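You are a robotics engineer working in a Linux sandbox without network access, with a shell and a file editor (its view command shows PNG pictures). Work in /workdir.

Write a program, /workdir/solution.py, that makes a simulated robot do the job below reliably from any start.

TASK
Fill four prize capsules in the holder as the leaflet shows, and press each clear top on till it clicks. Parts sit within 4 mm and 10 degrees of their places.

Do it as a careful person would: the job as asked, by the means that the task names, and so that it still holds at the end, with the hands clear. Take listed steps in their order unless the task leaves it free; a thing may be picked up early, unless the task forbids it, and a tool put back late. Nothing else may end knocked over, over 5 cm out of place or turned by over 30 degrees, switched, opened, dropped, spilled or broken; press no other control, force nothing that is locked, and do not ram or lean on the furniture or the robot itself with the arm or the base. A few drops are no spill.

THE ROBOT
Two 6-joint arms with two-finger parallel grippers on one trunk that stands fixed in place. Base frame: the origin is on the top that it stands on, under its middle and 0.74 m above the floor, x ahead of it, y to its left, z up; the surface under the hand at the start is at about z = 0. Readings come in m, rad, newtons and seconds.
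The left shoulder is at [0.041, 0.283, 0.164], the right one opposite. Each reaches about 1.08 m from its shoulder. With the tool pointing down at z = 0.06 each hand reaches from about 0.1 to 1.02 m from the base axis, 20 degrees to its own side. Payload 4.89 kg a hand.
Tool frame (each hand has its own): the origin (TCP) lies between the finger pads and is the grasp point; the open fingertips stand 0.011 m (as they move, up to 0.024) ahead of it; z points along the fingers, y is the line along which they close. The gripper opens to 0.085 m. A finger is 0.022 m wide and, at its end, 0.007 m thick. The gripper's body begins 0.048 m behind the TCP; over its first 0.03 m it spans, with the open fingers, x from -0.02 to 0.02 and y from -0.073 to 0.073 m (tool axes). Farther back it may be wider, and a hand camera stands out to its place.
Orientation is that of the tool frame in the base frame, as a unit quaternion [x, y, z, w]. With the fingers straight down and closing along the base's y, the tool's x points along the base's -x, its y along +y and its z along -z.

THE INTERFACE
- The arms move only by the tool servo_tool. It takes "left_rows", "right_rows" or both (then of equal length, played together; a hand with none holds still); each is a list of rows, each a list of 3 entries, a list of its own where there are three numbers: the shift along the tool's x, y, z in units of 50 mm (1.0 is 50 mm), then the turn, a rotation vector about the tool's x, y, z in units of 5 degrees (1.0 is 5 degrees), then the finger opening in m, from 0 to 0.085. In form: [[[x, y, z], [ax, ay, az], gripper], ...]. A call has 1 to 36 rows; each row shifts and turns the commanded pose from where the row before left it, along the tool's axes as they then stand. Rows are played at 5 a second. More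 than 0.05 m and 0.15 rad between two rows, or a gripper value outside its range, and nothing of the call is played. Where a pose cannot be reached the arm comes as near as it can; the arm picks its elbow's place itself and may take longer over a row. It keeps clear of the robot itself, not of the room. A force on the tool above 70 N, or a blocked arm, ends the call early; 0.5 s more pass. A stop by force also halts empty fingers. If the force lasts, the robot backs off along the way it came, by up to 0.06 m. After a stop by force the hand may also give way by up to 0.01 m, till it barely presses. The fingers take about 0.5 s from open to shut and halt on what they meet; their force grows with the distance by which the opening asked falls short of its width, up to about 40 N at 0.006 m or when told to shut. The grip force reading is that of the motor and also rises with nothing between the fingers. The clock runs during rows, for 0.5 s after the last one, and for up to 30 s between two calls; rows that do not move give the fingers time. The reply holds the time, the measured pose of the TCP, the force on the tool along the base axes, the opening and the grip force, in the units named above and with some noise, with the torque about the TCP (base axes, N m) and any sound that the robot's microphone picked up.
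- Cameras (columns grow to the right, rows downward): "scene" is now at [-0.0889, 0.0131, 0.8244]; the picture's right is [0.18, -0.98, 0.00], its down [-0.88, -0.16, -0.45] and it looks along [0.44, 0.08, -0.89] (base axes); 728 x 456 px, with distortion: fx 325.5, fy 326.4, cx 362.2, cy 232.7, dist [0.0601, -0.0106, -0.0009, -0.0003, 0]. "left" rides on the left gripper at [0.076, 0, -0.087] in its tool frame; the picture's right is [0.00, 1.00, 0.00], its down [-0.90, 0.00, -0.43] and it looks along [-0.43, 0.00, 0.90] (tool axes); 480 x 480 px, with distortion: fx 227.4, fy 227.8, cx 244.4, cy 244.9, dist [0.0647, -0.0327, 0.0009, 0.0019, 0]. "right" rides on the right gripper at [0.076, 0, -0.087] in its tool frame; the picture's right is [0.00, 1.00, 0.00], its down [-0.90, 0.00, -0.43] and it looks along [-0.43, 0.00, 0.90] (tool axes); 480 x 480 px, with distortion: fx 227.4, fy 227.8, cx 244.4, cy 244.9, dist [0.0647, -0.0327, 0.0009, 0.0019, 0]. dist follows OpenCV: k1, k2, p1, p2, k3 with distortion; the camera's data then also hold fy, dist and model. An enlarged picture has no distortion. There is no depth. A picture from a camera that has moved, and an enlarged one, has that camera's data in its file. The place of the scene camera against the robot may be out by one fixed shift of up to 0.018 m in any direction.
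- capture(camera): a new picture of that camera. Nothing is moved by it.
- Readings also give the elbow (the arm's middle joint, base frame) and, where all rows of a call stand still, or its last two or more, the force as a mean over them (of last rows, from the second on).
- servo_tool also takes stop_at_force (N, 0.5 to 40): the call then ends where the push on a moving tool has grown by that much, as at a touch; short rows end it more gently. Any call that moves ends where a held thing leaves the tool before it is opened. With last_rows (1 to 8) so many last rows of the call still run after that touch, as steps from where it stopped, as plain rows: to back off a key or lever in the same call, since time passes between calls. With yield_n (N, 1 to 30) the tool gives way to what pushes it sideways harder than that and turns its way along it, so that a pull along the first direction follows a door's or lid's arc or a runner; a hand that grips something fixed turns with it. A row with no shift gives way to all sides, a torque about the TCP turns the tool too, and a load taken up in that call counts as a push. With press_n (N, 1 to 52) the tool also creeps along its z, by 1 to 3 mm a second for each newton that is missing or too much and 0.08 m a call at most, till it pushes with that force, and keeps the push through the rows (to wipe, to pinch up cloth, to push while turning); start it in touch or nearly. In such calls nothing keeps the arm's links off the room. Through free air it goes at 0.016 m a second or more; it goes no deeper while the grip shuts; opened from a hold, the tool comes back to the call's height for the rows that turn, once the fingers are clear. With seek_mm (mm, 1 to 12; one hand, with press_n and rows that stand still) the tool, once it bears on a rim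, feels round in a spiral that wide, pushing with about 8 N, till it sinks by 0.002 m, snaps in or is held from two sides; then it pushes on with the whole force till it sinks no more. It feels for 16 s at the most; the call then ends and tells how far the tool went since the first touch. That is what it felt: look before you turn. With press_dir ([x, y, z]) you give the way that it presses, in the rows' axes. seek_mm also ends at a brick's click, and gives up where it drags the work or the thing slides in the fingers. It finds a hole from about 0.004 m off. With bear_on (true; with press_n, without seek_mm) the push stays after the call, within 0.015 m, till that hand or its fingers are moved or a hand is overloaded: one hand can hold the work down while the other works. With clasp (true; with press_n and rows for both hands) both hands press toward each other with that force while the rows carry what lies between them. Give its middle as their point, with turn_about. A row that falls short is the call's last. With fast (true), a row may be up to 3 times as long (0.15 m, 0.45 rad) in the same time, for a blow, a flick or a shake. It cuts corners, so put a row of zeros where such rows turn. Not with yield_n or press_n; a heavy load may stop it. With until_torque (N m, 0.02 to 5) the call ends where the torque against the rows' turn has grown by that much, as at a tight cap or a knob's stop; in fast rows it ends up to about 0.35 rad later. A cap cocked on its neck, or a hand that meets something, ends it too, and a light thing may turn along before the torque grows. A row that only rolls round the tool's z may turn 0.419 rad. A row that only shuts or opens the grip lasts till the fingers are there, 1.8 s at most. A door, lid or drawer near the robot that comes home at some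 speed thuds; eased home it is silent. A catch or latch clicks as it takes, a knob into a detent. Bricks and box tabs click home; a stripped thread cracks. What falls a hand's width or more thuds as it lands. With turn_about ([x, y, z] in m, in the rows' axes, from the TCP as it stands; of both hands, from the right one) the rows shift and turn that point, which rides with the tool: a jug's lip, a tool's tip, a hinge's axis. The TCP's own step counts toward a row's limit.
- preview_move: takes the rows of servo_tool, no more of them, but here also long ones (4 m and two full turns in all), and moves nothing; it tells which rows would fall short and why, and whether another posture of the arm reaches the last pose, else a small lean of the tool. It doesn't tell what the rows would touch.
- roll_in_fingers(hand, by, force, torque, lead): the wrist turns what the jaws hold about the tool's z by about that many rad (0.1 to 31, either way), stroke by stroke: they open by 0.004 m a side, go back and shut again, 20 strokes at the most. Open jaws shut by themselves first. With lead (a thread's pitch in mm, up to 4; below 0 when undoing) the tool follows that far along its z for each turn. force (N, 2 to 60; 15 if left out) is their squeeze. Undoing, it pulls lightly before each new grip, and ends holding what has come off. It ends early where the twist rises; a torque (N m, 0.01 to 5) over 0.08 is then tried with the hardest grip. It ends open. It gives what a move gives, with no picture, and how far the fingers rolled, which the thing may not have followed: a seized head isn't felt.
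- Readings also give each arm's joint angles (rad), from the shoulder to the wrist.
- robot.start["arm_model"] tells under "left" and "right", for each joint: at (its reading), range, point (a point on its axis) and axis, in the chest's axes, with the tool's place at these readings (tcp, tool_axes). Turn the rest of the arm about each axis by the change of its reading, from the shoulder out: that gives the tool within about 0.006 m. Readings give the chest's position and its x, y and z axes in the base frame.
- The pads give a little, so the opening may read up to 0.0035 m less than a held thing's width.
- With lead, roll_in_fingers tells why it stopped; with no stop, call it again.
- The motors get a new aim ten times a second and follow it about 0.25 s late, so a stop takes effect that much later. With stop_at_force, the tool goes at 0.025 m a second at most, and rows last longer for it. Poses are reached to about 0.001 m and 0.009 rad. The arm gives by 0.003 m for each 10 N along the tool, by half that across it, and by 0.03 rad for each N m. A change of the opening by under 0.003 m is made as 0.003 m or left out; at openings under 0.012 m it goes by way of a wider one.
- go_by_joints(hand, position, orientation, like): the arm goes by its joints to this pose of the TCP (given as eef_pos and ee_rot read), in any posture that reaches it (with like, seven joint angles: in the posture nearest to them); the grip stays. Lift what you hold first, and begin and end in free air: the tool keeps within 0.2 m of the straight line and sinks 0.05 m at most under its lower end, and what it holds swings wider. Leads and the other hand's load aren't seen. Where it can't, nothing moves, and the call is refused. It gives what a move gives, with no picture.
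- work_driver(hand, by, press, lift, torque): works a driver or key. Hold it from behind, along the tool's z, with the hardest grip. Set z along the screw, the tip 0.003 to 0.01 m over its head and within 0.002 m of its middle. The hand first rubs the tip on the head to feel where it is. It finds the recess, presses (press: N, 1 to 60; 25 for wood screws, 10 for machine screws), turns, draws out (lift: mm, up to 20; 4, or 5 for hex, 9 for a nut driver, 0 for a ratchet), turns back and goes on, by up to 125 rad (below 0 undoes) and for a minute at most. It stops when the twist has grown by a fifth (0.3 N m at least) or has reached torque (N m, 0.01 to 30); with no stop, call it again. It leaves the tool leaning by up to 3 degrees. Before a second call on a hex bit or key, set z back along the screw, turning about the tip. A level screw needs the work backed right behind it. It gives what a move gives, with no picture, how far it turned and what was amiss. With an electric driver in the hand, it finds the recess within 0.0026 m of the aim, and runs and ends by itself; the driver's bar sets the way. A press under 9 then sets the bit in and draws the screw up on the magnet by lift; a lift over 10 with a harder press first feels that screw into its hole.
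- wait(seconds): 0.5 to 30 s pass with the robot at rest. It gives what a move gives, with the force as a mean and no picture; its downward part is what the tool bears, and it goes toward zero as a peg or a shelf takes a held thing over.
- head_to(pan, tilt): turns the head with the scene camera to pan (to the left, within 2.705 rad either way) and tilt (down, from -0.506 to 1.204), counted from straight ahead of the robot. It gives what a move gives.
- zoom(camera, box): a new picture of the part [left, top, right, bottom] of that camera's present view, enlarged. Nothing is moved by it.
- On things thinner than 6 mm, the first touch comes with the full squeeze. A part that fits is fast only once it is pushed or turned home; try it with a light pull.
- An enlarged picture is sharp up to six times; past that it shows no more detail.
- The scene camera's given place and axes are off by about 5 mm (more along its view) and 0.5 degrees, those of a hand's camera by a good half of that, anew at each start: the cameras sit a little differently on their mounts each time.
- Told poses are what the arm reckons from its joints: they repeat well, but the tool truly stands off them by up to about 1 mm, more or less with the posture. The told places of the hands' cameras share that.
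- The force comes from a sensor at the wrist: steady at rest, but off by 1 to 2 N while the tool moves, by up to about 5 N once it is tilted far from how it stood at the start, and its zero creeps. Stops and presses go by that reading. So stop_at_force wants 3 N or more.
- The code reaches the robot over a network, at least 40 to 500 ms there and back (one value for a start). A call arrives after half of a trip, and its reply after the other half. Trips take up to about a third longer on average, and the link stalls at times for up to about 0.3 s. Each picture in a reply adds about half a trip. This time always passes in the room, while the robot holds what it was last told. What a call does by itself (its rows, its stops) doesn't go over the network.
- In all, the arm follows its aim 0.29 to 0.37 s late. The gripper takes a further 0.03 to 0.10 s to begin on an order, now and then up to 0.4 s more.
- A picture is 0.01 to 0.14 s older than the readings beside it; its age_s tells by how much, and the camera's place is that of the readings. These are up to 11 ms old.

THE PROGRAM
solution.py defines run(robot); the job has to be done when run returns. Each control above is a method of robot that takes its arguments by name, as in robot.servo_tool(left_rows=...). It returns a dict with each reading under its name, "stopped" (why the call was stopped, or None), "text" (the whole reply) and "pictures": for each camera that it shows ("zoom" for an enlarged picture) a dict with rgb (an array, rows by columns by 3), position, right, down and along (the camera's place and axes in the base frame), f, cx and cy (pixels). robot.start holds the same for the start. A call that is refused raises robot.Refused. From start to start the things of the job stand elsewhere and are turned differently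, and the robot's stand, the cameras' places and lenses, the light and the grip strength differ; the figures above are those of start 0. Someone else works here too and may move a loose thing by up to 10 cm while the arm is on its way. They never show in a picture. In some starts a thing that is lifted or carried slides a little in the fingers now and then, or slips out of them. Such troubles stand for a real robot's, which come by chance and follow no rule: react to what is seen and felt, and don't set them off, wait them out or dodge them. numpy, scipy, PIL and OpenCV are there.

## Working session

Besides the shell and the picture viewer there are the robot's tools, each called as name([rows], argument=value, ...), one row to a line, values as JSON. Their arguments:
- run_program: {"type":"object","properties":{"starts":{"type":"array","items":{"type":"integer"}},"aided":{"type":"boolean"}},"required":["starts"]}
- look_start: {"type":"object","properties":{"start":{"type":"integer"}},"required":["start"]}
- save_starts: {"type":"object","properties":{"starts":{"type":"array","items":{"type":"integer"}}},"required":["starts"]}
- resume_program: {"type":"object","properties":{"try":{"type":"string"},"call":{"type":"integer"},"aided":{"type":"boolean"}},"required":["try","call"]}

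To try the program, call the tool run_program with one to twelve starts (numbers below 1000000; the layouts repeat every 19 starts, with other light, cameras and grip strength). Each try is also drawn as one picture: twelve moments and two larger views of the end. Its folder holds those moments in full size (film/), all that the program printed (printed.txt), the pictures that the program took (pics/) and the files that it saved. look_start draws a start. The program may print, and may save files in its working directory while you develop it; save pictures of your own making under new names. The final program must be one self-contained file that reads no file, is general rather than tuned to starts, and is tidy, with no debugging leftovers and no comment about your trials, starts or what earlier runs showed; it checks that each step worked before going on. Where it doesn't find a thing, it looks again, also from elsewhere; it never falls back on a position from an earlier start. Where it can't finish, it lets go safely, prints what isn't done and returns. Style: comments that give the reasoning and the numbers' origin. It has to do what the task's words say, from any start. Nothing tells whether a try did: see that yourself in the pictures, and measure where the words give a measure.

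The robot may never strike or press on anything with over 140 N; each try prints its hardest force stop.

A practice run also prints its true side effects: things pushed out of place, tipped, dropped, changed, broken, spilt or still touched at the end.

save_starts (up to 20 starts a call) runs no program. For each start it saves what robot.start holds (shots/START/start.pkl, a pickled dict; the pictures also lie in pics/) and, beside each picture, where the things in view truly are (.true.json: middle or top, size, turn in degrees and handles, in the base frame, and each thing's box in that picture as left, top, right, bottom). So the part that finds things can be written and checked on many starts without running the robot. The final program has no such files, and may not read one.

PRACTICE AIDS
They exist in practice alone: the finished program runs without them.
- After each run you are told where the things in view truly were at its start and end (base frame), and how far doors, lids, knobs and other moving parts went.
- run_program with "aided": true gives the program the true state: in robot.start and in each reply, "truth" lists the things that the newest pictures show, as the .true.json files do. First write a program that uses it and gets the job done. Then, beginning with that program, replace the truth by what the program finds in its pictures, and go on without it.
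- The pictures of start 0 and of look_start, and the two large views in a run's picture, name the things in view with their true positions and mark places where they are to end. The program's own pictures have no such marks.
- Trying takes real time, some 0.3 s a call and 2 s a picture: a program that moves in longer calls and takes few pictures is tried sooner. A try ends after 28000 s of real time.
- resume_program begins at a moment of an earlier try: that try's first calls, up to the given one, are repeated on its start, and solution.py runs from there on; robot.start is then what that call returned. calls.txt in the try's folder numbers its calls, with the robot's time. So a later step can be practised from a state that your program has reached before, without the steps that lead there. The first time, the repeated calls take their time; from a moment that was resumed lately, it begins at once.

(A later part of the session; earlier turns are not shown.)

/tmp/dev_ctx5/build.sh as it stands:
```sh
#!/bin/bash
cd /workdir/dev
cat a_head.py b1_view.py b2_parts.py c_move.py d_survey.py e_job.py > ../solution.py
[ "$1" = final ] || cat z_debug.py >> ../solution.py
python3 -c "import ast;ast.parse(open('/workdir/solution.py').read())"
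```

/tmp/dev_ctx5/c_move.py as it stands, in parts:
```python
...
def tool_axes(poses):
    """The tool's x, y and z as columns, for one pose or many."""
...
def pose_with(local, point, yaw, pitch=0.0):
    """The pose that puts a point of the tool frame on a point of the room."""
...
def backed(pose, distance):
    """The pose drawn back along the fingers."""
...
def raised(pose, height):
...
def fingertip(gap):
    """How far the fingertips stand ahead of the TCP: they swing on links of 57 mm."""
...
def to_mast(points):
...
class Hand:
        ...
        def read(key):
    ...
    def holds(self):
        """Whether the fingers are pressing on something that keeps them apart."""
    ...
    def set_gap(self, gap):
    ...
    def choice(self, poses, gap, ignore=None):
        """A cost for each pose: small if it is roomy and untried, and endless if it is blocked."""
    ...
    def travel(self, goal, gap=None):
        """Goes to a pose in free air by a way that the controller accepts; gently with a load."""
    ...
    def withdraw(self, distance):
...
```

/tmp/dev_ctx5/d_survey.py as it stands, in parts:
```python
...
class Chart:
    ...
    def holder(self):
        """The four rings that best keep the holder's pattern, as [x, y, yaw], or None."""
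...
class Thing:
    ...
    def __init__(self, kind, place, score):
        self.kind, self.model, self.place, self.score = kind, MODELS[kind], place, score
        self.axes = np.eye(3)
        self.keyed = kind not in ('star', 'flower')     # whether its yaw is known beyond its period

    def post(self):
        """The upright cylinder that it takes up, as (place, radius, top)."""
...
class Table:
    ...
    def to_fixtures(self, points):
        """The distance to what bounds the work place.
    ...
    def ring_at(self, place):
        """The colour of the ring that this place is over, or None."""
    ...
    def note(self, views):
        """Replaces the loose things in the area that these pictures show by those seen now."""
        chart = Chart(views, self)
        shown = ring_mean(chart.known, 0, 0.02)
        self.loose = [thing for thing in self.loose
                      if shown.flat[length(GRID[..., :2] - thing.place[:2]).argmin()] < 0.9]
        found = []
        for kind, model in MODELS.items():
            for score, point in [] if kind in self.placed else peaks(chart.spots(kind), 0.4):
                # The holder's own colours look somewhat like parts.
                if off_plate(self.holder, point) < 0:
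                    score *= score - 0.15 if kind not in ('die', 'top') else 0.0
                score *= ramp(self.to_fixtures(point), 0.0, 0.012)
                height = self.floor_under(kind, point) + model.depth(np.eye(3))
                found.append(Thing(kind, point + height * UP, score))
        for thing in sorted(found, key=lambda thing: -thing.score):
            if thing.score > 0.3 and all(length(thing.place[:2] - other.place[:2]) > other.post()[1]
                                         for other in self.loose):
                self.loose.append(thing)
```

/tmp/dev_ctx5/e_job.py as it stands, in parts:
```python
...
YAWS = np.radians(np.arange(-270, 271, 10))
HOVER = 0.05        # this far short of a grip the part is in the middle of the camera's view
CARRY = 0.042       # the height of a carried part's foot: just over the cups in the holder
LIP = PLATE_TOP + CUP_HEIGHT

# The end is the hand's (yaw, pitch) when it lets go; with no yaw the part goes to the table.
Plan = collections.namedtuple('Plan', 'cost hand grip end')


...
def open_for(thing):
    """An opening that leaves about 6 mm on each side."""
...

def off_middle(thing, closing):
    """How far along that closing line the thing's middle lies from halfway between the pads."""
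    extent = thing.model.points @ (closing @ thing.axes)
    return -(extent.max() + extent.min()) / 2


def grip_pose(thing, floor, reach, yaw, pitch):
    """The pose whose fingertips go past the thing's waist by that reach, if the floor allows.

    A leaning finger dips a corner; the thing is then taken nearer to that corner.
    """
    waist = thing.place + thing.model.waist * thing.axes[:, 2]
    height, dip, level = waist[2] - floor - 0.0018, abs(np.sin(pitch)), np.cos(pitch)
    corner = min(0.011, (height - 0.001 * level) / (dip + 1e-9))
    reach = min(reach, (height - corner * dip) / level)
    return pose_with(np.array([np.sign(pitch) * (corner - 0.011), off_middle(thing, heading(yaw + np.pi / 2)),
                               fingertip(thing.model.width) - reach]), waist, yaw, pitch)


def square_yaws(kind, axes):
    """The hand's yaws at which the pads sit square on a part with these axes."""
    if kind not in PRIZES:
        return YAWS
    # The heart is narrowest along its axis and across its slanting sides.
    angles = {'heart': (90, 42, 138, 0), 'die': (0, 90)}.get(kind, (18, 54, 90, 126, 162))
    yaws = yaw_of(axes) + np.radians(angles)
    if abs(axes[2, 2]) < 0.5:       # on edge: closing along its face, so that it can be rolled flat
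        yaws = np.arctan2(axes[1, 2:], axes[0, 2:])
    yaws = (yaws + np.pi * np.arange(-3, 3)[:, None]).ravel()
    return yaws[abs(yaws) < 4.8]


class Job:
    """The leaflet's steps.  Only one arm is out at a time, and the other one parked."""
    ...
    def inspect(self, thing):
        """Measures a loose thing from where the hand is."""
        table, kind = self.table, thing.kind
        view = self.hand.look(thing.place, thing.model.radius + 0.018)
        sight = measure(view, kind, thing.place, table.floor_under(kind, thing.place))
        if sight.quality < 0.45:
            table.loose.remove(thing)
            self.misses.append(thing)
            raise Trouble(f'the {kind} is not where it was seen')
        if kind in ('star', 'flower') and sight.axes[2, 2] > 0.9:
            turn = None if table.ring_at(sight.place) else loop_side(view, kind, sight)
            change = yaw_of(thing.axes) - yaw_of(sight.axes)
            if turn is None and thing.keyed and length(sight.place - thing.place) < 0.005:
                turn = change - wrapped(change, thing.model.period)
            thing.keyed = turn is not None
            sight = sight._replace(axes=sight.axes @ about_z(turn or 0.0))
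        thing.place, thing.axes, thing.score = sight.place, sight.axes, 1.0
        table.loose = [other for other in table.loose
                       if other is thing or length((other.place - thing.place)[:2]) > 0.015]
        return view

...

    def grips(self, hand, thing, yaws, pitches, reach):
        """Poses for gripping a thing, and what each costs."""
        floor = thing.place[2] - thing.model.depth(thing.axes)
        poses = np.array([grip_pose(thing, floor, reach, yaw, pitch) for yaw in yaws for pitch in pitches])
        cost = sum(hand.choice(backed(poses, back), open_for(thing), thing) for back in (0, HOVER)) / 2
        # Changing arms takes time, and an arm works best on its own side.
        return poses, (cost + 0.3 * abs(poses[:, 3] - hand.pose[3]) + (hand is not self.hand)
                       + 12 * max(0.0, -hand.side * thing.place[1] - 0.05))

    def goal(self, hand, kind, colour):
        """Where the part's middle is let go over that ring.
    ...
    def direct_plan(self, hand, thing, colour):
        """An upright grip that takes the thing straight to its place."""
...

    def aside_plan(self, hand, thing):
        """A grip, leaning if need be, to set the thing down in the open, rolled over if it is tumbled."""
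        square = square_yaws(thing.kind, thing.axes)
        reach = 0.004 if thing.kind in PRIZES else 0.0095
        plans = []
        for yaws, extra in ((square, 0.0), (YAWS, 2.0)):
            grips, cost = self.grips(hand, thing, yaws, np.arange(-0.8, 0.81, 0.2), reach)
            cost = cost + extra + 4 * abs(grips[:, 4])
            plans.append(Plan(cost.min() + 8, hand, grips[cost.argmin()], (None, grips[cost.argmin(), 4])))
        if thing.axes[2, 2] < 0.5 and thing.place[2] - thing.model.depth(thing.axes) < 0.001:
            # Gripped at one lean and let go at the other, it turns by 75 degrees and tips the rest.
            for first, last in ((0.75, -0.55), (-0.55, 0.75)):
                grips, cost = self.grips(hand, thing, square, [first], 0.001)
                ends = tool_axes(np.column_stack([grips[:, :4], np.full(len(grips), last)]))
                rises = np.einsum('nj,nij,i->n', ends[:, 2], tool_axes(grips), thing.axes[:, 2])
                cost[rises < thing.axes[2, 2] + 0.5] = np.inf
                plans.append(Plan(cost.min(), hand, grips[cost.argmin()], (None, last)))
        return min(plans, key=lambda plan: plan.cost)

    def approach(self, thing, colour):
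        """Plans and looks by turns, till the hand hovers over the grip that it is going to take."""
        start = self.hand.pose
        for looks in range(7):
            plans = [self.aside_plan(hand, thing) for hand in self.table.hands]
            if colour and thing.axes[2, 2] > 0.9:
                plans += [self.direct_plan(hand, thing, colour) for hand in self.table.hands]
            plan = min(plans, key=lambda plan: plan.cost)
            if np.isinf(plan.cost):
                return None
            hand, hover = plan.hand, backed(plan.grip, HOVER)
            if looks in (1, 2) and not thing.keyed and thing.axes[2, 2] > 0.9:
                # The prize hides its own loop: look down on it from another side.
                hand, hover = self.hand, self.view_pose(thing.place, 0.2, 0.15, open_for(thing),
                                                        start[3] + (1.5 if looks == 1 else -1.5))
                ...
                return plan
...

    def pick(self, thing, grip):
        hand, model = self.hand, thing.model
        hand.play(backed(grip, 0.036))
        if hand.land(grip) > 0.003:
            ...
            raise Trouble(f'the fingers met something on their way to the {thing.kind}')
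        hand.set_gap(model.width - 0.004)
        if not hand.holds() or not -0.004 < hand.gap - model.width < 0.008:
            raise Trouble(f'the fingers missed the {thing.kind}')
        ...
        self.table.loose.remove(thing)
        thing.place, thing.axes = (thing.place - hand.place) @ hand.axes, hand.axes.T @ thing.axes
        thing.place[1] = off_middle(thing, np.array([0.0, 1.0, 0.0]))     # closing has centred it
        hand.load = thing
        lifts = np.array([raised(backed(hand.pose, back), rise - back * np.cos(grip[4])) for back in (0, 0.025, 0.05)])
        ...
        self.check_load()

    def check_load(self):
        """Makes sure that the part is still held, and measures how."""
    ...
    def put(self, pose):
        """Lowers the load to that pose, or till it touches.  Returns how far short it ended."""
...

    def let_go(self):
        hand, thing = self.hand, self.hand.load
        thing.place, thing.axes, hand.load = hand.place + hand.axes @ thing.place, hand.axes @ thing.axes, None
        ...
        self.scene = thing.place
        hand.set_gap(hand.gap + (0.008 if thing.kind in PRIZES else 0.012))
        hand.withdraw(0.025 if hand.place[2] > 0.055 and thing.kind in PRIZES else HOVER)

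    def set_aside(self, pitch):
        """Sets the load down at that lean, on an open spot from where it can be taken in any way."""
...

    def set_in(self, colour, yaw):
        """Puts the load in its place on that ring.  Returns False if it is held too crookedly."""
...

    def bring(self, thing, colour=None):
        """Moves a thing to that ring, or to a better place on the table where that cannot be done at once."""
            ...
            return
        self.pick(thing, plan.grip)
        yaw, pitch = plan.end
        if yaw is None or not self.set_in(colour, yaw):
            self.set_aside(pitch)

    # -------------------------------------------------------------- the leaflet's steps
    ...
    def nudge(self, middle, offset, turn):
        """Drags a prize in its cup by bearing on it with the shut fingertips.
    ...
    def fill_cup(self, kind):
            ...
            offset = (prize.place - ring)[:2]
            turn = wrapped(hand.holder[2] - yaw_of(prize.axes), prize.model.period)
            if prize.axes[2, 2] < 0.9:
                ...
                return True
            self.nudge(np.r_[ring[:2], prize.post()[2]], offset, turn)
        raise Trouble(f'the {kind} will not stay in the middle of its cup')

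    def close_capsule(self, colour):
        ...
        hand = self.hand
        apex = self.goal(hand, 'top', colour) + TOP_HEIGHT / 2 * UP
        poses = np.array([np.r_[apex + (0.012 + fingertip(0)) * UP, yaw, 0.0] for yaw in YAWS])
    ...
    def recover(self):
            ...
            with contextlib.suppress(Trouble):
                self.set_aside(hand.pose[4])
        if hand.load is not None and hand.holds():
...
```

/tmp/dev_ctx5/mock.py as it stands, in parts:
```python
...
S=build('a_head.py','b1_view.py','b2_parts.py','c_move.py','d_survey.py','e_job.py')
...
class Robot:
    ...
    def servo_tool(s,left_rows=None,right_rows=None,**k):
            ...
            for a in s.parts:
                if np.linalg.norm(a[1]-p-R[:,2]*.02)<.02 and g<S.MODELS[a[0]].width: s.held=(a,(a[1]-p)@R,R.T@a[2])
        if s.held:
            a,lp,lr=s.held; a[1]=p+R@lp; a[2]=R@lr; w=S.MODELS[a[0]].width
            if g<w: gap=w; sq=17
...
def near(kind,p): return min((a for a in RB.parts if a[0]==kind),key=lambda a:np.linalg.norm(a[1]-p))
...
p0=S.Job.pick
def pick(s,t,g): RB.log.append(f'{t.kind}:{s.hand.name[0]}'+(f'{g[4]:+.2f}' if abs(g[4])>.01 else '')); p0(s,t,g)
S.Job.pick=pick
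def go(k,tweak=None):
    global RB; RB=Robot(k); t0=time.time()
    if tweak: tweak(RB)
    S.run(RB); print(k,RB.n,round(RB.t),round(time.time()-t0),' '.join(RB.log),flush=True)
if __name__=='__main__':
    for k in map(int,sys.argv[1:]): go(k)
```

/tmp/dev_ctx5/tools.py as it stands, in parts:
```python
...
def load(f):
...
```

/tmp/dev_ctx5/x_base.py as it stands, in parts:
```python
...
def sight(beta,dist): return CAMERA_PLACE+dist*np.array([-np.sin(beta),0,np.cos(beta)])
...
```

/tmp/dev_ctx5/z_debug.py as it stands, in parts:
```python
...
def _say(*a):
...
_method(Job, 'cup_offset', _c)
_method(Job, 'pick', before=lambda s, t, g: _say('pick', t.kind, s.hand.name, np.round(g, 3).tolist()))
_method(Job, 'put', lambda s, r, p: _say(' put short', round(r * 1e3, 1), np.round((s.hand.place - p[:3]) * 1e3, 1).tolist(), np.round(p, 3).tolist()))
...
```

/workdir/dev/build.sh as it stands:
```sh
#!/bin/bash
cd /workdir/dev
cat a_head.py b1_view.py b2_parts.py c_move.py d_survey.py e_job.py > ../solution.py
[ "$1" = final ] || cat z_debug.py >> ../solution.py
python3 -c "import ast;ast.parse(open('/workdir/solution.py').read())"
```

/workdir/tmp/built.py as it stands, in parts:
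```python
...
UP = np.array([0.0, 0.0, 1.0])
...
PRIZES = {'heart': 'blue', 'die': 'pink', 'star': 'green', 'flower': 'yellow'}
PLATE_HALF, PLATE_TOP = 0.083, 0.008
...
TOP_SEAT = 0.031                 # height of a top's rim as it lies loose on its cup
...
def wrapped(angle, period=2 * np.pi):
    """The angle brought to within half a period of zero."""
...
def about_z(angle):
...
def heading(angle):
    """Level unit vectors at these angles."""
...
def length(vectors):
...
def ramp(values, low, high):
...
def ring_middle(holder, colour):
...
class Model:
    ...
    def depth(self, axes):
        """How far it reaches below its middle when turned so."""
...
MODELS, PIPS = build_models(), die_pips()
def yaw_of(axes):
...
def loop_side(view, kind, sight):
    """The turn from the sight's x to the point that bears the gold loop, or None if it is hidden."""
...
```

```bash
cd /workdir && python3 - <<'EOF'
import re
p='dev/e_job.py'; s=open(p).read()
def rep(a,b,cnt=1):
    global s
    assert s.count(a)==cnt,(a,s.count(a)); s=s.replace(a,b)

rep('''# The end is the hand's (yaw, pitch) when it lets go; with no yaw the part goes to the table.
Plan = collections.namedtuple('Plan', 'cost hand grip end')
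''','''# Fingers that hold a prize don't fit into a cup, and from the lip it would fall 16 mm and bounce.
# So it is taken by its tail with the pads' very edge, and the hand then leans: the pads' corner
# dips into the cup, and the prize hangs there nose down, 3 to 5 mm over the floor.
# Each has directions (degrees) that can be its nose, chosen for narrow, nearly parallel flanks;
# how far behind its middle the pads end, and its width there; the lean; and how far ahead of the
# cup's middle the corner must be for nose and fingers to clear the lip by 1 mm.
Tail = collections.namedtuple('Tail', 'noses behind width lean ahead')
TAILS = {'heart': Tail((32, -32), 0.001, 0.0203, 0.55, 0.0023),
         'die': Tail(range(0, 360, 90), 0.001, 0.018, 0.45, 0.003),
         'star': Tail(range(0, 360, 72), 0.0055, 0.0168, 0.55, 0.0),
         'flower': Tail(range(0, 360, 72), 0.004, 0.0172, 0.55, 0.0015)}
DIP = 0.0045        # a finger is thin only for its last 6 mm

# The end is the hand's (yaw, pitch) when it lets go; with no yaw the part goes to the table.
Plan = collections.namedtuple('Plan', 'cost hand grip width end')
''')

rep('''def off_middle(thing, closing):
    """How far along that closing line the thing's middle lies from halfway between the pads."""
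    extent = thing.model.points @ (closing @ thing.axes)
    return -(extent.max() + extent.min()) / 2
''','''def off_middle(points, yaw):
    """How far along the closing line the origin lies from halfway between pads that meet these points."""
    extent = points @ heading(yaw + np.pi / 2)
    return -(extent.max() + extent.min()) / 2


def windings(yaws, period):
    """All the yaws within the wrist's range that differ from these by whole periods."""
    yaws = (wrapped(np.array(yaws), period) + period * np.arange(-2, 3)[:, None]).ravel()
    return yaws[abs(yaws) < YAWS[-1]]
''')
rep('''    return pose_with(np.array([np.sign(pitch) * (corner - 0.011), off_middle(thing, heading(yaw + np.pi / 2)),
                               fingertip(thing.model.width) - reach]), waist, yaw, pitch)
''','''    return pose_with(np.array([np.sign(pitch) * (corner - 0.011), off_middle(thing.model.points @ thing.axes.T, yaw),
                               fingertip(thing.model.width) - reach]), waist, yaw, pitch)


def pad_corner(kind, lean):
    """Between the pads that hold a prize, the corner that dips when the hand leans that way."""
    return np.array([-0.011 * np.sign(lean), 0.0, fingertip(TAILS[kind].width)])


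def tail_grip(thing, yaw, lean):
    """The upright pose that takes a prize by the upper 5.5 mm of its tail."""
    nose, behind = np.sign(lean) * heading(yaw), TAILS[thing.kind].behind
    points = thing.model.points @ thing.axes.T
    aside = off_middle(points[points @ nose < 0.001 - behind], yaw)
    return pose_with(pad_corner(thing.kind, lean) + [0.0, aside, 0.0],
                     thing.place - behind * nose + (points[..., 2].max() - 0.0055) * UP, yaw)
''')
rep('''    yaws = (yaws + np.pi * np.arange(-3, 3)[:, None]).ravel()
    return yaws[abs(yaws) < 4.8]
''','''    return windings(yaws, np.pi)
''')

rep('''        if kind in ('star', 'flower') and sight.axes[2, 2] > 0.9:
            turn = None if table.ring_at(sight.place) else loop_side(view, kind, sight)
            change = yaw_of(thing.axes) - yaw_of(sight.axes)
            if turn is None and thing.keyed and length(sight.place - thing.place) < 0.005:
                turn = change - wrapped(change, thing.model.period)
''','''        if kind in ('star', 'flower', 'die') and sight.axes[2, 2] > 0.9:
            # A cup hides the loop and the die's sides; there, its front is kept track of.
            in_cup = table.ring_at(sight.place)
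            turn = None if in_cup else 0.0 if kind == 'die' else loop_side(view, kind, sight)
            change = yaw_of(thing.axes) - yaw_of(sight.axes)
            if turn is None and thing.keyed and (in_cup or length(sight.place - thing.place) < 0.005):
                turn = change - wrapped(change, thing.model.period)
''')

a=s.index('    def grips(self, hand'); b=s.index('    def aside_plan')
s=s[:a]+'''    def grip_costs(self, hand, thing, grips):
        cost = sum(hand.choice(backed(grips, back), open_for(thing), thing) for back in (0, HOVER)) / 2
        # Changing arms takes time, and an arm works best on its own side.
        return (cost + 0.3 * abs(grips[:, 3] - hand.pose[3]) + (hand is not self.hand)
                + 12 * max(0.0, -hand.side * thing.place[1] - 0.05))

    def grips(self, hand, thing, yaws, pitches, reach):
        """Poses for gripping a thing by its waist, and what each costs."""
        floor = thing.place[2] - thing.model.depth(thing.axes)
        poses = np.array([grip_pose(thing, floor, reach, yaw, pitch) for yaw in yaws for pitch in pitches])
        return poses, self.grip_costs(hand, thing, poses)

    def seat(self, hand, kind, colour):
        """Where the middle of that ring's cup, or of the top that lies loose on it, belongs."""
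        shift, foot = (self.cups[colour], TOP_SEAT) if kind == 'top' else (0.0, PLATE_TOP)
        return np.r_[ring_middle(hand.holder, colour)[:2] + shift, foot + MODELS[kind].depth(np.eye(3))]

    def hanging(self, hand, kind, colour, yaw, lean):
        """The pose in which the hand lets a prize go in that cup."""
        corner = np.r_[ring_middle(hand.holder, colour)[:2] + self.cups[colour], LIP - DIP]
        return pose_with(pad_corner(kind, lean), corner + TAILS[kind].ahead * np.sign(lean) * heading(yaw), yaw, lean)

    def seating_plan(self, hand, thing, colour):
        """An upright grip that takes a cup or a top straight to its place."""
        grips, cost = self.grips(hand, thing, YAWS, [0.0], 0.0095)
        tcp = self.seat(hand, thing.kind, colour) + (grips[0, 2] - thing.place[2] + 0.002) * UP
        cost = cost[:, None] + 0.2 * abs(YAWS - grips[:, 3:4]) + hand.choice(
            np.array([np.r_[tcp, yaw, 0.0] for yaw in YAWS]), open_for(thing), thing)
        first, last = np.unravel_index(cost.argmin(), cost.shape)
        return Plan(cost.min(), hand, grips[first], thing.model.width, (YAWS[last], 0.0))

    def hanging_plan(self, hand, thing, colour):
        """A grip by the tail that takes a prize straight into its cup, turned as nearly right as can be."""
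        tail, plans = TAILS[thing.kind], []
        for lean in (tail.lean, -tail.lean):
            yaws = windings(yaw_of(thing.axes) + np.radians(tail.noses) + np.pi * (lean < 0), 2 * np.pi)
            grips = np.array([tail_grip(thing, yaw, lean) for yaw in yaws])
            ends = np.array([self.hanging(hand, thing.kind, colour, yaw, lean) for yaw in YAWS])
            turns = YAWS - yaws[:, None]
            miss = wrapped(turns + yaw_of(thing.axes) - hand.holder[2], thing.period())
            cost = (self.grip_costs(hand, thing, grips)[:, None] + 0.2 * abs(turns) + 2.5 * abs(miss).clip(0.09)
                    + hand.choice(raised(ends, 2 * DIP), tail.width, thing)
                    + hand.choice(backed(ends, HOVER), tail.width, thing))
            first, last = np.unravel_index(cost.argmin(), cost.shape)
            plans.append(Plan(cost.min(), hand, grips[first], tail.width,
                              (YAWS[last] - miss[first, last].clip(-0.09, 0.09), lean)))
        return min(plans, key=lambda plan: plan.cost)

'''+s[b:]
rep("reach = 0.004 if thing.kind in PRIZES else 0.0095","reach = 0.008 if thing.kind in PRIZES else 0.0095")
rep("plans.append(Plan(cost.min() + 8, hand, grips[cost.argmin()], (None, grips[cost.argmin(), 4])))",
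    "grip = grips[cost.argmin()]\n            plans.append(Plan(cost.min() + 8, hand, grip, thing.model.width, (None, grip[4])))")
rep("plans.append(Plan(cost.min(), hand, grips[cost.argmin()], (None, last)))","plans.append(Plan(cost.min(), hand, grips[cost.argmin()], thing.model.width, (None, last)))")
rep("                plans += [self.direct_plan(hand, thing, colour) for hand in self.table.hands]",
    "                direct = self.hanging_plan if thing.kind in PRIZES else self.seating_plan\n                plans += [direct(hand, thing, colour) for hand in self.table.hands]")
rep('''    def pick(self, thing, grip):
        hand, model = self.hand, thing.model
''','''    def pick(self, thing, grip, width):
        hand, model = self.hand, thing.model
''')
rep('''        hand.set_gap(model.width - 0.004)
        if not hand.holds() or not -0.004 < hand.gap - model.width < 0.008:''','''        hand.set_gap(width - 0.004)
        if not hand.holds() or not -0.004 < hand.gap - width < 0.008:''')
rep('''        thing.place, thing.axes = (thing.place - hand.place) @ hand.axes, hand.axes.T @ thing.axes
        thing.place[1] = off_middle(thing, np.array([0.0, 1.0, 0.0]))     # closing has centred it
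''','''        closing = hand.axes[:, 1]       # along this line the pads have pushed it to where it was meant to be
        place = thing.place + closing * (closing @ (hand.place - grip[:3]))
        thing.place, thing.axes = (place - hand.place) @ hand.axes, hand.axes.T @ thing.axes
''')
rep('''    def let_go(self):
''','''    def let_go(self, widening=0.012):
''')
rep('''        hand.set_gap(hand.gap + (0.008 if thing.kind in PRIZES else 0.012))
        hand.withdraw(0.025 if hand.place[2] > 0.055 and thing.kind in PRIZES else HOVER)
''','''        hand.set_gap(hand.gap + widening)
        hand.withdraw(HOVER)
''')
a=s.index('    def set_in(self'); b=s.index('    def bring(self')
s=s[:a]+'''    def set_in(self, colour, yaw, lean):
        """Puts the load in its place on that ring.  Returns False if it is held too crookedly."""
        hand, thing = self.hand, self.hand.load

        def end():
            if thing.kind in PRIZES:
                return self.hanging(hand, thing.kind, colour, yaw, lean)
            # Aimed a little too deep, it ends in touch even if it has slid in the fingers.
            return pose_with(thing.place, self.seat(hand, thing.kind, colour) - 0.0015 * UP, yaw)
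        pose = end()
        axes = tool_axes(pose)
        foot = pose[2] + axes[2] @ thing.place - thing.model.depth(axes @ thing.axes)
        hand.travel(raised(pose, CARRY - foot))
        self.check_load()
        if -thing.axes[2, 2] < np.cos(0.2):
            return False
        self.put(end())
        self.let_go(0.0015 if thing.kind in PRIZES else 0.012)
        return True

'''+s[b:]
rep('''        self.pick(thing, plan.grip)
        yaw, pitch = plan.end
        if yaw is None or not self.set_in(colour, yaw):
            self.set_aside(pitch)
''','''        self.pick(thing, plan.grip, plan.width)
        yaw, pitch = plan.end
        if yaw is None or not self.set_in(colour, yaw, pitch):
            self.set_aside(pitch if yaw is None else 0.0)
''')
rep("turn = wrapped(hand.holder[2] - yaw_of(prize.axes), prize.model.period)","turn = wrapped(hand.holder[2] - yaw_of(prize.axes), prize.period())")
rep('''            self.nudge(np.r_[ring[:2], prize.post()[2]], offset, turn)
''','''            turn = np.clip(turn, -1.2, 1.2)
            self.nudge(np.r_[ring[:2], prize.post()[2]], offset, turn)
            prize.axes = about_z(turn) @ prize.axes
''')
rep("apex = self.goal(hand, 'top', colour)","apex = self.seat(hand, 'top', colour)")
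rep("                self.set_aside(hand.pose[4])","                self.set_aside(np.clip(np.arctan2(hand.load.axes[0, 2], -hand.load.axes[2, 2]), -0.55, 0.75))")
open(p,'w').write(s)

p='dev/d_survey.py'; s=open(p).read()
rep('''        self.keyed = kind not in ('star', 'flower')     # whether its yaw is known beyond its period
''','''        self.keyed = kind not in ('star', 'flower', 'die')      # whether it is known which side is its front

    def period(self):
        """The turn after which it cannot be told from what it was."""
        return 2 * np.pi if self.keyed else self.model.period
''')
rep("score *= ramp(self.to_fixtures(point), 0.0, 0.012)","score *= ramp(min(self.to_fixtures(point), to_mast(point[None] * [1, 1, 0]).min()), 0.0, 0.012) * (point[0] > -0.05)")
open(p,'w').write(s)
p='dev/z_debug.py'; s=open(p).read()
rep("before=lambda s, t, g: _say('pick'","before=lambda s, t, g, w: _say('pick'")
open(p,'w').write(s)
p='dev/mock.py'; s=open(p).read()
rep("def pick(s,t,g):","def pick(s,t,g,w):"); rep("p0(s,t,g)","p0(s,t,g,w)")
rep("S.Job.pick=pick","""S.Job.pick=pick
si=S.Job.set_in
def set_in(s,c,y,l):
    t=s.hand.load; r=si(s,c,y,l)
    if t.kind in S.PRIZES:
        RB.log.append(f'[{np.degrees(y):.0f} {"+-"[int(l<0)]} miss{np.degrees(S.wrapped(S.yaw_of(t.axes)-RB.holder[2])):.0f}]')
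        a=near(t.kind,t.place); a[1][:2]=S.ring_middle(RB.holder,c)[:2]; a[2]=S.about_z(RB.holder[2]); t.axes=a[2].copy()
    return r
S.Job.set_in=set_in""")
rep("<.02 and g<S.MODELS[a[0]].width: s.held=(a,(a[1]-p)@R,R.T@a[2])","<.022 and g<S.MODELS[a[0]].width: s.held=(a,(a[1]-p)@R,R.T@a[2],g+.004)")
rep("a,lp,lr=s.held; a[1]=p+R@lp; a[2]=R@lr; w=S.MODELS[a[0]].width","a,lp,lr,w=s.held; a[1]=p+R@lp; a[2]=R@lr")
open(p,'w').write(s)
EOF
(python3 dev/mock.py 0 1 2 3 4 5 6 7 8 9 > tmp/m1.txt 2>&1 & python3 dev/mock.py 10 11 12 13 14 15 16 17 18 > tmp/m2.txt 2>&1; wait); cat tmp/m1.txt tmp/m2.txt | grep -v "All four"
```

```text
0 233 554 16 green:l yellow:l blue:l pink:l heart:r [148 - miss0] die:l [-180 - miss0] star:r [108 - miss0] flower:l+0.40 flower:l [72 + miss0] top:r top:r top:r+0.40 top:r top:r
1 218 499 13 green:l yellow:r blue:l pink:l heart:r [32 + miss0] die:l [90 - miss0] star:r [36 - miss-0] flower:r [-108 - miss0] top:r-0.20 top:r top:r top:r top:r
2 252 581 20 green:l yellow:l blue:l-0.20 blue:l pink:l heart:r+0.20 heart:r [-33 + miss0] die:r-0.20 die:r [95 - miss5] star:r [-1 + miss0] flower:l [-145 + miss0] top:r top:r top:r-0.40 top:r top:r
3 230 522 16 green:l yellow:l blue:l-0.20 blue:l pink:l heart:r [32 + miss-0] die:r [0 - miss0] star:r [-108 - miss0] flower:l+0.40 flower:l [-144 + miss0] top:l top:l top:r top:r
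4 226 505 15 green:l-0.20 green:l yellow:l blue:l+0.20 blue:l pink:l heart:r [-32 + miss0] die:r [180 - miss0] star:r [72 + miss0] flower:r [-105 - miss3] top:r top:r top:r top:r
5 252 560 20 green:l-0.20 green:l yellow:l blue:l+0.20 blue:l pink:l+0.40 pink:l heart:l [-148 - miss0] die:l [-180 + miss0] star:l [108 - miss0] flower:l [0 + miss-0] top:r top:l top:r+0.20 top:r top:r
flower: no flower is to be seen
flower: no flower is to be seen
flower: no flower is to be seen
flower: no flower is to be seen
flower: no flower is to be seen
flower: no flower is to be seen
flower: no flower is to be seen
flower: no flower is to be seen
flower: no flower is to be seen
flower: no flower is to be seen
flower: no flower is to be seen
flower: no flower is to be seen
flower: no flower is to be seen
flower: no flower is to be seen
Stopped: it did not work in 14 attempts.  Not done: the flower in the yellow cup; a top clicked on the green cup; a top clicked on the yellow cup; a top clicked on the blue cup; a top clicked on the pink cup.
6 476 1292 19 green:l yellow:l blue:l pink:l-0.20 pink:l heart:r+0.40 heart:r [-32 + miss0] die:r [0 - miss0] star:r [0 + miss0]
star: no star is to be seen
star: no star is to be seen
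star: no star is to be seen
star: no star is to be seen
star: no star is to be seen
star: no star is to be seen
star: no star is to be seen
star: no star is to be seen
star: no star is to be seen
star: no star is to be seen
star: no star is to be seen
star: no star is to be seen
star: no star is to be seen
star: no star is to be seen
Stopped: it did not work in 14 attempts.  Not done: the star in the green cup; the flower in the yellow cup; a top clicked on the green cup; a top clicked on the yellow cup; a top clicked on the blue cup; a top clicked on the pink cup.
7 462 1257 18 green:l-0.20 green:l yellow:r+0.20 yellow:r blue:r pink:r heart:r [-32 + miss0] die:r [90 - miss0]
8 254 595 19 green:l yellow:l blue:l-0.20 blue:l pink:l heart:r [-32 + miss0] die:l [90 + miss0] star:r [180 - miss-0] flower:l [108 - miss0] top:l+0.60 top:r+0.20 top:r top:r top:r+0.80 top:r top:r
9 262 578 21 green:l-0.20 green:l yellow:r blue:r pink:r+0.40 pink:r heart:r [-32 + miss0] die:r [90 - miss-0] star:r [180 - miss-0] flower:r [215 + miss-1] top:r-0.40 top:r top:r top:r+0.80 top:r top:r+0.20 top:r
10 230 537 15 green:l yellow:l blue:r pink:r heart:r [148 - miss-0] die:l [-90 - miss-0] star:r [-108 - miss0] flower:l+0.20 flower:l [-144 + miss-0] top:l top:r top:r+0.20 top:r top:r
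green: no green is to be seen
Traceback (most recent call last):
  File "/workdir/tmp/built.py", line 1587, in persist
    if step(part):
       ~~~~^^^^^^
  File "/workdir/tmp/built.py", line 1480, in seat_cup
    cup = self.find(colour, colour)
  File "/workdir/tmp/built.py", line 1241, in find
    raise Trouble(f'no {kind} is to be seen')
built.Trouble: no green is to be seen

During handling of the above exception, another exception occurred:

Traceback (most recent call last):
  File "/workdir/dev/mock.py", line 72, in <module>
    for k in map(int,sys.argv[1:]): go(k)
                                    ~~^^^
  File "/workdir/dev/mock.py", line 70, in go
    S.run(RB); print(k,RB.n,round(RB.t),round(time.time()-t0),' '.join(RB.log),flush=True)
    ~~~~~^^^^
  File "/workdir/tmp/built.py", line 1603, in run
    job.persist(*steps[0][:2])
    ~~~~~~~~~~~^^^^^^^^^^^^^^^
  File "/workdir/tmp/built.py", line 1591, in persist
    self.recover()
    ~~~~~~~~~~~~^^
  File "/workdir/tmp/built.py", line 1581, in recover
    self.table.note([self.look_over(self.scene)])
                     ~~~~~~~~~~~~~~^^^^^^^^^^^^
  File "/workdir/tmp/built.py", line 1178, in look_over
    self.hand.travel(self.view_pose(np.r_[point[:2], 0.0], 0.12, 0.27, 0.085, yaw), gap=0.085)
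                                          ~~~~~^^^^
TypeError: 'NoneType' object is not subscriptable
```

```bash
cd /workdir && (python3 dev/mock.py 12 13 14 15 > tmp/m1.txt 2>&1 & python3 dev/mock.py 16 17 18 > tmp/m2.txt 2>&1; wait); cat tmp/m1.txt tmp/m2.txt | grep -v "All four" | uniq | cut -c1-260; dev/build.sh
```

```text
12 220 519 13 green:l yellow:l blue:l pink:l heart:r-0.20 heart:r [148 - miss-0] die:l [-90 + miss0] star:r [180 - miss0] flower:l [-36 - miss-0] top:r top:r top:r top:r
13 241 543 17 green:l-0.40 green:l yellow:l blue:l-0.40 blue:l pink:l heart:r [-32 + miss0] die:l [-90 + miss0] star:l [-108 - miss0] flower:l [-180 - miss0] top:l top:l top:l top:r+0.20 top:r
star: no star is to be seen
Stopped: it did not work in 14 attempts.  Not done: the star in the green cup; the flower in the yellow cup; a top clicked on the green cup; a top clicked on the yellow cup; a top clicked on the blue cup; a top clicked on the pink cup.
14 452 1254 16 green:l yellow:l blue:l-0.40 blue:l pink:r heart:r [148 - miss-0] die:l [-180 - miss0]
15 237 533 16 green:l-0.40 green:l yellow:l blue:l pink:l heart:r+0.40 heart:r [148 - miss-0] die:r [90 - miss-0] star:r [-72 + miss0] flower:r [0 + miss-0] top:r top:r top:r+0.20 top:r top:r
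star: no star is to be seen
Stopped: it did not work in 14 attempts.  Not done: the star in the green cup; the flower in the yellow cup; a top clicked on the green cup; a top clicked on the yellow cup; a top clicked on the blue cup; a top clicked on the pink cup.
16 451 1252 16 green:l+0.40 green:r yellow:l blue:l pink:l heart:r [-33 + miss0] die:r [-91 + miss-0]
green: no green is to be seen
Traceback (most recent call last):
  File "/workdir/tmp/built.py", line 1587, in persist
    if step(part):
       ~~~~^^^^^^
  File "/workdir/tmp/built.py", line 1480, in seat_cup
    cup = self.find(colour, colour)
  File "/workdir/tmp/built.py", line 1241, in find
    raise Trouble(f'no {kind} is to be seen')
built.Trouble: no green is to be seen

During handling of the above exception, another exception occurred:

Traceback (most recent call last):
  File "/workdir/dev/mock.py", line 72, in <module>
    for k in map(int,sys.argv[1:]): go(k)
                                    ~~^^^
  File "/workdir/dev/mock.py", line 70, in go
    S.run(RB); print(k,RB.n,round(RB.t),round(time.time()-t0),' '.join(RB.log),flush=True)
    ~~~~~^^^^
  File "/workdir/tmp/built.py", line 1603, in run
    job.persist(*steps[0][:2])
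    ~~~~~~~~~~~^^^^^^^^^^^^^^^
  File "/workdir/tmp/built.py", line 1591, in persist
    self.recover()
    ~~~~~~~~~~~~^^
  File "/workdir/tmp/built.py", line 1581, in recover
    self.table.note([self.look_over(self.scene)])
                     ~~~~~~~~~~~~~~^^^^^^^^^^^^
  File "/workdir/tmp/built.py", line 1178, in look_over
    self.hand.travel(self.view_pose(np.r_[point[:2], 0.0], 0.12, 0.27, 0.085, yaw), gap=0.085)
                                          ~~~~~^^^^
TypeError: 'NoneType' object is not subscriptable
```

run_program(starts=[3,12,6,10], aided=true)

```text
start 3: the program ran to its end; ended at 82 s after 54 calls; force stops 0; side effects: none; picture: runs/025_start3/film.png
truly, at the start (base frame, m): capsule cup middle [0.395, 0.407, 0.014], turned 124.0 degrees; dice prize middle [0.292, -0.045, 0.009], turned -151.0 degrees; capsule cup middle [0.135, 0.232, 0.014], turned 149.0 degrees; heart prize middle [0.431, -0.128, 0.008], turned -64.0 degrees; capsule cup middle [0.164, 0.033, 0.014], turned 13.0 degrees; flower prize middle [0.229, 0.415, 0.008], turned -4.0 degrees; capsule cup middle [0.418, 0.095, 0.014], turned -144.0 degrees; star prize middle [0.392, -0.018, 0.008], turned -9.0 degrees; capsule top middle [0.179, -0.099, 0.014], turned 154.0 degrees; capsule top middle [0.376, -0.261, 0.014], turned -129.0 degrees; capsule top middle [0.343, -0.121, 0.014], turned -174.0 degrees; capsule top middle [0.014, -0.111, 0.014], turned -171.0 degrees; leaflet middle [0.585, 0.082, 0.133], turned -89.0 degrees; twine reel middle [0.62, -0.43, 0.03], turned -100.0 degrees; twine reel middle [0.62, 0.53, 0.03], turned 180.0 degrees
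truly, at the end (base frame, m): dice prize middle [0.292, -0.045, 0.009], turned -151.0 degrees; capsule cup middle [0.135, 0.232, 0.014], turned 149.0 degrees; heart prize middle [0.431, -0.128, 0.008], turned -64.0 degrees; capsule cup middle [0.164, 0.033, 0.014], turned 13.0 degrees; flower prize middle [0.229, 0.415, 0.008], turned -4.0 degrees; capsule cup middle [0.418, 0.095, 0.014], turned -144.0 degrees; star prize middle [0.392, -0.018, 0.008], turned -9.0 degrees; capsule top middle [0.179, -0.099, 0.014], turned 154.0 degrees; capsule top middle [0.376, -0.261, 0.014], turned -129.0 degrees; capsule top middle [0.343, -0.121, 0.014], turned -174.0 degrees; capsule top middle [0.014, -0.111, 0.014], turned -171.0 degrees; leaflet middle [0.585, 0.082, 0.133], turned -89.0 degrees
ews])
    ~~~~~~~~~~^^^^^^^^^^^^^^^^^^^^^^^^^^^^^^^^^^^^^^^^^^^^^^^^^^^^^
  File "solution.py", line 1689, in new
    r = old(self, *a, **k)
  File "solution.py", line 1028, in note
    score *= ramp(

start 12: the program ran to its end; ended at 84 s after 54 calls; force stops 0; side effects: none; picture: runs/025_start12/film.png
truly, at the start (base frame, m): capsule cup middle [0.116, 0.097, 0.014], turned -71.0 degrees; dice prize middle [0.387, 0.122, 0.009], turned 38.0 degrees; capsule cup middle [0.176, 0.007, 0.014], turned -52.0 degrees; heart prize middle [0.081, -0.213, 0.008], turned 100.0 degrees; capsule cup middle [0.282, 0.228, 0.014], turned 51.0 degrees; flower prize middle [0.308, 0.399, 0.008], turned -68.0 degrees; capsule cup middle [0.4, 0.038, 0.014], turned 5.0 degrees; star prize middle [0.123, -0.118, 0.008], turned 72.0 degrees; capsule top middle [0.348, -0.159, 0.014], turned 128.0 degrees; capsule top middle [0.367, -0.383, 0.014], turned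 -94.0 degrees; capsule top middle [0.234, 0.128, 0.014], turned -53.0 degrees; capsule top middle [0.349, -0.268, 0.014], turned -35.0 degrees; leaflet middle [0.586, -0.012, 0.133], turned -89.0 degrees; twine reel middle [0.62, -0.48, 0.03], turned -100.0 degrees
truly, at the end (base frame, m): capsule cup middle [0.116, 0.097, 0.014], turned -71.0 degrees; dice prize middle [0.387, 0.122, 0.009], turned 38.0 degrees; capsule cup middle [0.176, 0.007, 0.014], turned -52.0 degrees; heart prize middle [0.081, -0.213, 0.008], turned 100.0 degrees; capsule cup middle [0.282, 0.228, 0.014], turned 51.0 degrees; flower prize middle [0.308, 0.399, 0.008], turned -68.0 degrees; capsule cup middle [0.4, 0.038, 0.014], turned 5.0 degrees; star prize middle [0.123, -0.118, 0.008], turned 72.0 degrees; capsule top middle [0.348, -0.159, 0.014], turned 128.0 degrees; capsule top middle [0.367, -0.383, 0.014], turned -94.0 degrees; capsule top middle [0.234, 0.128, 0.014], turned -53.0 degrees; capsule top middle [0.349, -0.268, 0.014], turned -35.0 degrees; leaflet middle [0.586, -0.012, 0.133], turned -89.0 degrees
ews])
    ~~~~~~~~~~^^^^^^^^^^^^^^^^^^^^^^^^^^^^^^^^^^^^^^^^^^^^^^^^^^^^^
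  File "solution.py", line 1689, in new
    r = old(self, *a, **k)
  File "solution.py", line 1028, in note
    score *= ramp(

start 6: the program ran to its end; ended at 73 s after 54 calls; force stops 0; side effects: none; picture: runs/025_start6/film.png
truly, at the start (base frame, m): capsule cup middle [0.254, 0.293, 0.014], turned -11.0 degrees; dice prize middle [0.398, -0.003, 0.009], turned -44.0 degrees; capsule cup middle [0.413, 0.13, 0.014], turned 61.0 degrees; heart prize middle [0.16, -0.271, 0.008], turned 94.0 degrees; capsule cup middle [0.462, 0.275, 0.014], turned 21.0 degrees; capsule cup middle [0.24, 0.128, 0.014], turned -10.0 degrees; star prize middle [0.453, -0.121, 0.008], turned -70.0 degrees; capsule top middle [0.379, -0.156, 0.014], turned 6.0 degrees; capsule top middle [0.223, -0.315, 0.014], turned 44.0 degrees; capsule top middle [0.402, -0.283, 0.014], turned -117.0 degrees; twine reel middle [0.62, -0.48, 0.03], turned -100.0 degrees; leaflet middle [0.586, -0.018, 0.133], turned -91.0 degrees; twine reel middle [0.62, 0.48, 0.03], turned -180.0 degrees
truly, at the end (base frame, m): capsule cup middle [0.254, 0.293, 0.014], turned -11.0 degrees; dice prize middle [0.398, -0.003, 0.009], turned -44.0 degrees; capsule cup middle [0.413, 0.13, 0.014], turned 61.0 degrees; heart prize middle [0.16, -0.271, 0.008], turned 94.0 degrees; capsule cup middle [0.462, 0.275, 0.014], turned 21.0 degrees; flower prize middle [0.144, 0.229, 0.008], turned -106.0 degrees; capsule cup middle [0.24, 0.128, 0.014], turned -10.0 degrees; star prize middle [0.453, -0.121, 0.008], turned -70.0 degrees; capsule top middle [0.379, -0.156, 0.014], turned 6.0 degrees; capsule top middle [0.223, -0.315, 0.014], turned 44.0 degrees; capsule top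 middle [0.402, -0.283, 0.014], turned -117.0 degrees; capsule top middle [0.266, -0.203, 0.014], turned -21.0 degrees; leaflet middle [0.586, -0.018, 0.133], turned -91.0 degrees
ews])
    ~~~~~~~~~~^^^^^^^^^^^^^^^^^^^^^^^^^^^^^^^^^^^^^^^^^^^^^^^^^^^^^
  File "solution.py", line 1689, in new
    r = old(self, *a, **k)
  File "solution.py", line 1028, in note
    score *= ramp(

start 10: the program ran to its end; ended at 73 s after 54 calls; force stops 0; side effects: none; picture: runs/025_start10/film.png
truly, at the start (base frame, m): capsule cup middle [0.196, 0.06, 0.014], turned 178.0 degrees; dice prize middle [0.184, 0.187, 0.009], turned 4.0 degrees; capsule cup middle [0.394, -0.153, 0.014], turned 163.0 degrees; heart prize middle [0.318, -0.26, 0.008], turned 104.0 degrees; capsule cup middle [0.292, 0.243, 0.014], turned -7.0 degrees; flower prize middle [0.087, 0.213, 0.008], turned -26.0 degrees; capsule cup middle [0.322, 0.136, 0.014], turned -41.0 degrees; star prize middle [0.261, -0.272, 0.008], turned 31.0 degrees; capsule top middle [0.132, -0.146, 0.014], turned -171.0 degrees; capsule top middle [0.296, -0.408, 0.014], turned 158.0 degrees; capsule top middle [0.414, -0.022, 0.014], turned -69.0 degrees; capsule top middle [0.463, -0.345, 0.014], turned 80.0 degrees; leaflet middle [0.584, -0.074, 0.133], turned -88.0 degrees; twine reel middle [0.62, -0.53, 0.03], turned -100.0 degrees
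truly, at the end (base frame, m): capsule cup middle [0.196, 0.06, 0.014], turned 178.0 degrees; dice prize middle [0.184, 0.187, 0.009], turned 4.0 degrees; capsule cup middle [0.394, -0.153, 0.014], turned 163.0 degrees; heart prize middle [0.318, -0.26, 0.008], turned 104.0 degrees; capsule cup middle [0.292, 0.243, 0.014], turned -7.0 degrees; flower prize middle [0.087, 0.213, 0.008], turned -26.0 degrees; capsule cup middle [0.322, 0.136, 0.014], turned -41.0 degrees; star prize middle [0.261, -0.272, 0.008], turned 31.0 degrees; capsule top middle [0.132, -0.146, 0.014], turned -171.0 degrees; capsule top middle [0.296, -0.408, 0.014], turned 158.0 degrees; capsule top middle [0.414, -0.022, 0.014], turned -69.0 degrees; capsule top middle [0.463, -0.345, 0.014], turned 80.0 degrees; leaflet middle [0.584, -0.074, 0.133], turned -88.0 degrees; twine reel middle [0.62, -0.53, 0.03], turned -100.0 degrees
ews])
    ~~~~~~~~~~^^^^^^^^^^^^^^^^^^^^^^^^^^^^^^^^^^^^^^^^^^^^^^^^^^^^^
  File "solution.py", line 1689, in new
    r = old(self, *a, **k)
  File "solution.py", line 1028, in note
    score *= ramp(
```

```bash
cd /workdir && python3 - <<'EOF'
p='dev/d_survey.py'; s=open(p).read()
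a="score *= ramp(min(self.to_fixtures(point), to_mast(point[None] * [1, 1, 0]).min()), 0.0, 0.012) * (point[0] > -0.05)"
assert a in s
s=s.replace(a,"score *= ramp(self.to_fixtures(point), 0.0, 0.012) * (0.55 if point[0] < -0.04 else 1.0)")
s=s.replace("# The holder's own colours look somewhat like parts.","# The holder's own colours look somewhat like parts, and so does the back of the mast.")
open(p,'w').write(s)
EOF
cat tmp/t8.py dev/off.py; python3 tmp/t8.py 021_start3; dev/build.sh
```

```text
# survey replay: t8.py runs...
import sys,re; sys.path.insert(0,'/workdir/dev')
from off import *
S=build('a_head.py','b1_view.py','b2_parts.py','c_move.py','d_survey.py')
L=pickle.load(open('/workdir/tmp/layouts.pkl','rb'))
class R: start=pickle.load(open('/workdir/shots/0/start.pkl','rb'))
def setup(run):
    T=S.Table(R); O=[]; log=open(run+'/log.txt').read()
    for h in T.hands:
        ps=[load(f) for f in sorted(glob.glob(f'{run}/pics/*_{h.name}.png'))[1:5]]
        h.grey=np.median(np.concatenate([p['rgb'][:275].reshape(-1,3) for p in ps]),0)
        h.mount=np.array(eval(re.search(rf'cal {h.name} \d \[.*?\] (\[.*?\])',log).group(1)))/1e3
        for p in ps:
            A=np.column_stack([p[k] for k in('right','down','along')])@S.CAMERA_AXES.T
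            h.pose=np.r_[p['position']-A@S.CAMERA_PLACE,np.arctan2(-A[0,1],A[1,1]),np.arctan2(A[2,0],-A[2,2])]; O.append(S.View(p,h))
    C=S.Chart(O,T); T.holder=C.holder(); T.leaflet=C.leaflet(T.holder)
    return T,O
def truth(run):
    ts={}
    for x in pickle.load(open(run+'/rec.pkl','rb')):
        for t in x[-1]:
            if 'dice' in t['name']: return np.array(t['centre'])
if __name__=='__main__':
  tiles=[]
  for run in sys.argv[1:]:
    T,O=setup(run); C=S.Chart(O,T); d=truth(run); sp=C.spots('die')
    pk=[(round(float(s),2),round(float(np.hypot(*(p-d)[:2]))*1e3),p[:2].round(2).tolist()) for s,p in S.peaks(sp,0.25) if S.off_plate(T.holder,p)>0 and T.to_fixtures(p)>0.004]
    i,j=np.unravel_index(S.length(S.GRID[...,:2]-d[:2]).argmin(),sp.shape)
    print(run[-7:],d[:2],'at',sp[i-3:i+4,j-3:j+4].max().round(2),'known',C.known[i,j].round(2),pk[:4])
    row=[]
    for v in sorted(O,key=lambda v:-C.weights[O.index(v)][i,j])[:3]:
        p=v.pixels(d); row.append(cv2.resize(cv2.getRectSubPix(v.rgb,(40,40),tuple(map(float,p))),(120,120),interpolation=cv2.INTER_CUBIC))
    w=C.merged(S.paleness)[i-20:i+20,j-20:j+20]; row.append(cv2.resize((np.dstack([w]*3)*255).astype(np.uint8),(120,120)))
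    tiles.append(np.vstack(row))
  cv2.imwrite('/workdir/tmp/a.png',np.hstack(tiles)[...,::-1])
import sys,os,glob,json,pickle,time,importlib.util,numpy as np,cv2
sys.path.insert(0,'/workdir/dev')
from tools import load,grid
np.set_printoptions(suppress=True,linewidth=200,precision=4)
def build(*names):
    src=''.join(open('/workdir/dev/'+n).read() for n in names); open('/workdir/tmp/built.py','w').write(src)
    spec=importlib.util.spec_from_file_location('built','/workdir/tmp/built.py'); S=importlib.util.module_from_spec(spec); spec.loader.exec_module(S); return S
class FakeHand:
    def __init__(s,side): s.side=side; s.pose=None; s.mount=np.zeros(6); s.grey=np.full(3,180.)
def survey(S,run):
    V=[]
    for side,n in ((1,'left'),(-1,'right')):
        h=FakeHand(side); vs=[S.View(load(f),h) for f in sorted(glob.glob(f'{run}/pics/*_{n}.png'))[1:5]]
        h.grey=np.median(np.concatenate([v.rgb[:270].reshape(-1,3) for v in vs]),0); V+=vs
    return VTraceback (most recent call last):
  File "/workdir/tmp/t8.py", line 26, in <module>
    T,O=setup(run); C=S.Chart(O,T); d=truth(run); sp=C.spots('die')
        ~~~~~^^^^^
  File "/workdir/tmp/t8.py", line 8, in setup
    T=S.Table(R); O=[]; log=open(run+'/log.txt').read()
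                            ~~~~^^^^^^^^^^^^^^^^
FileNotFoundError: [Errno 2] No such file or directory: '021_start3/log.txt'
```

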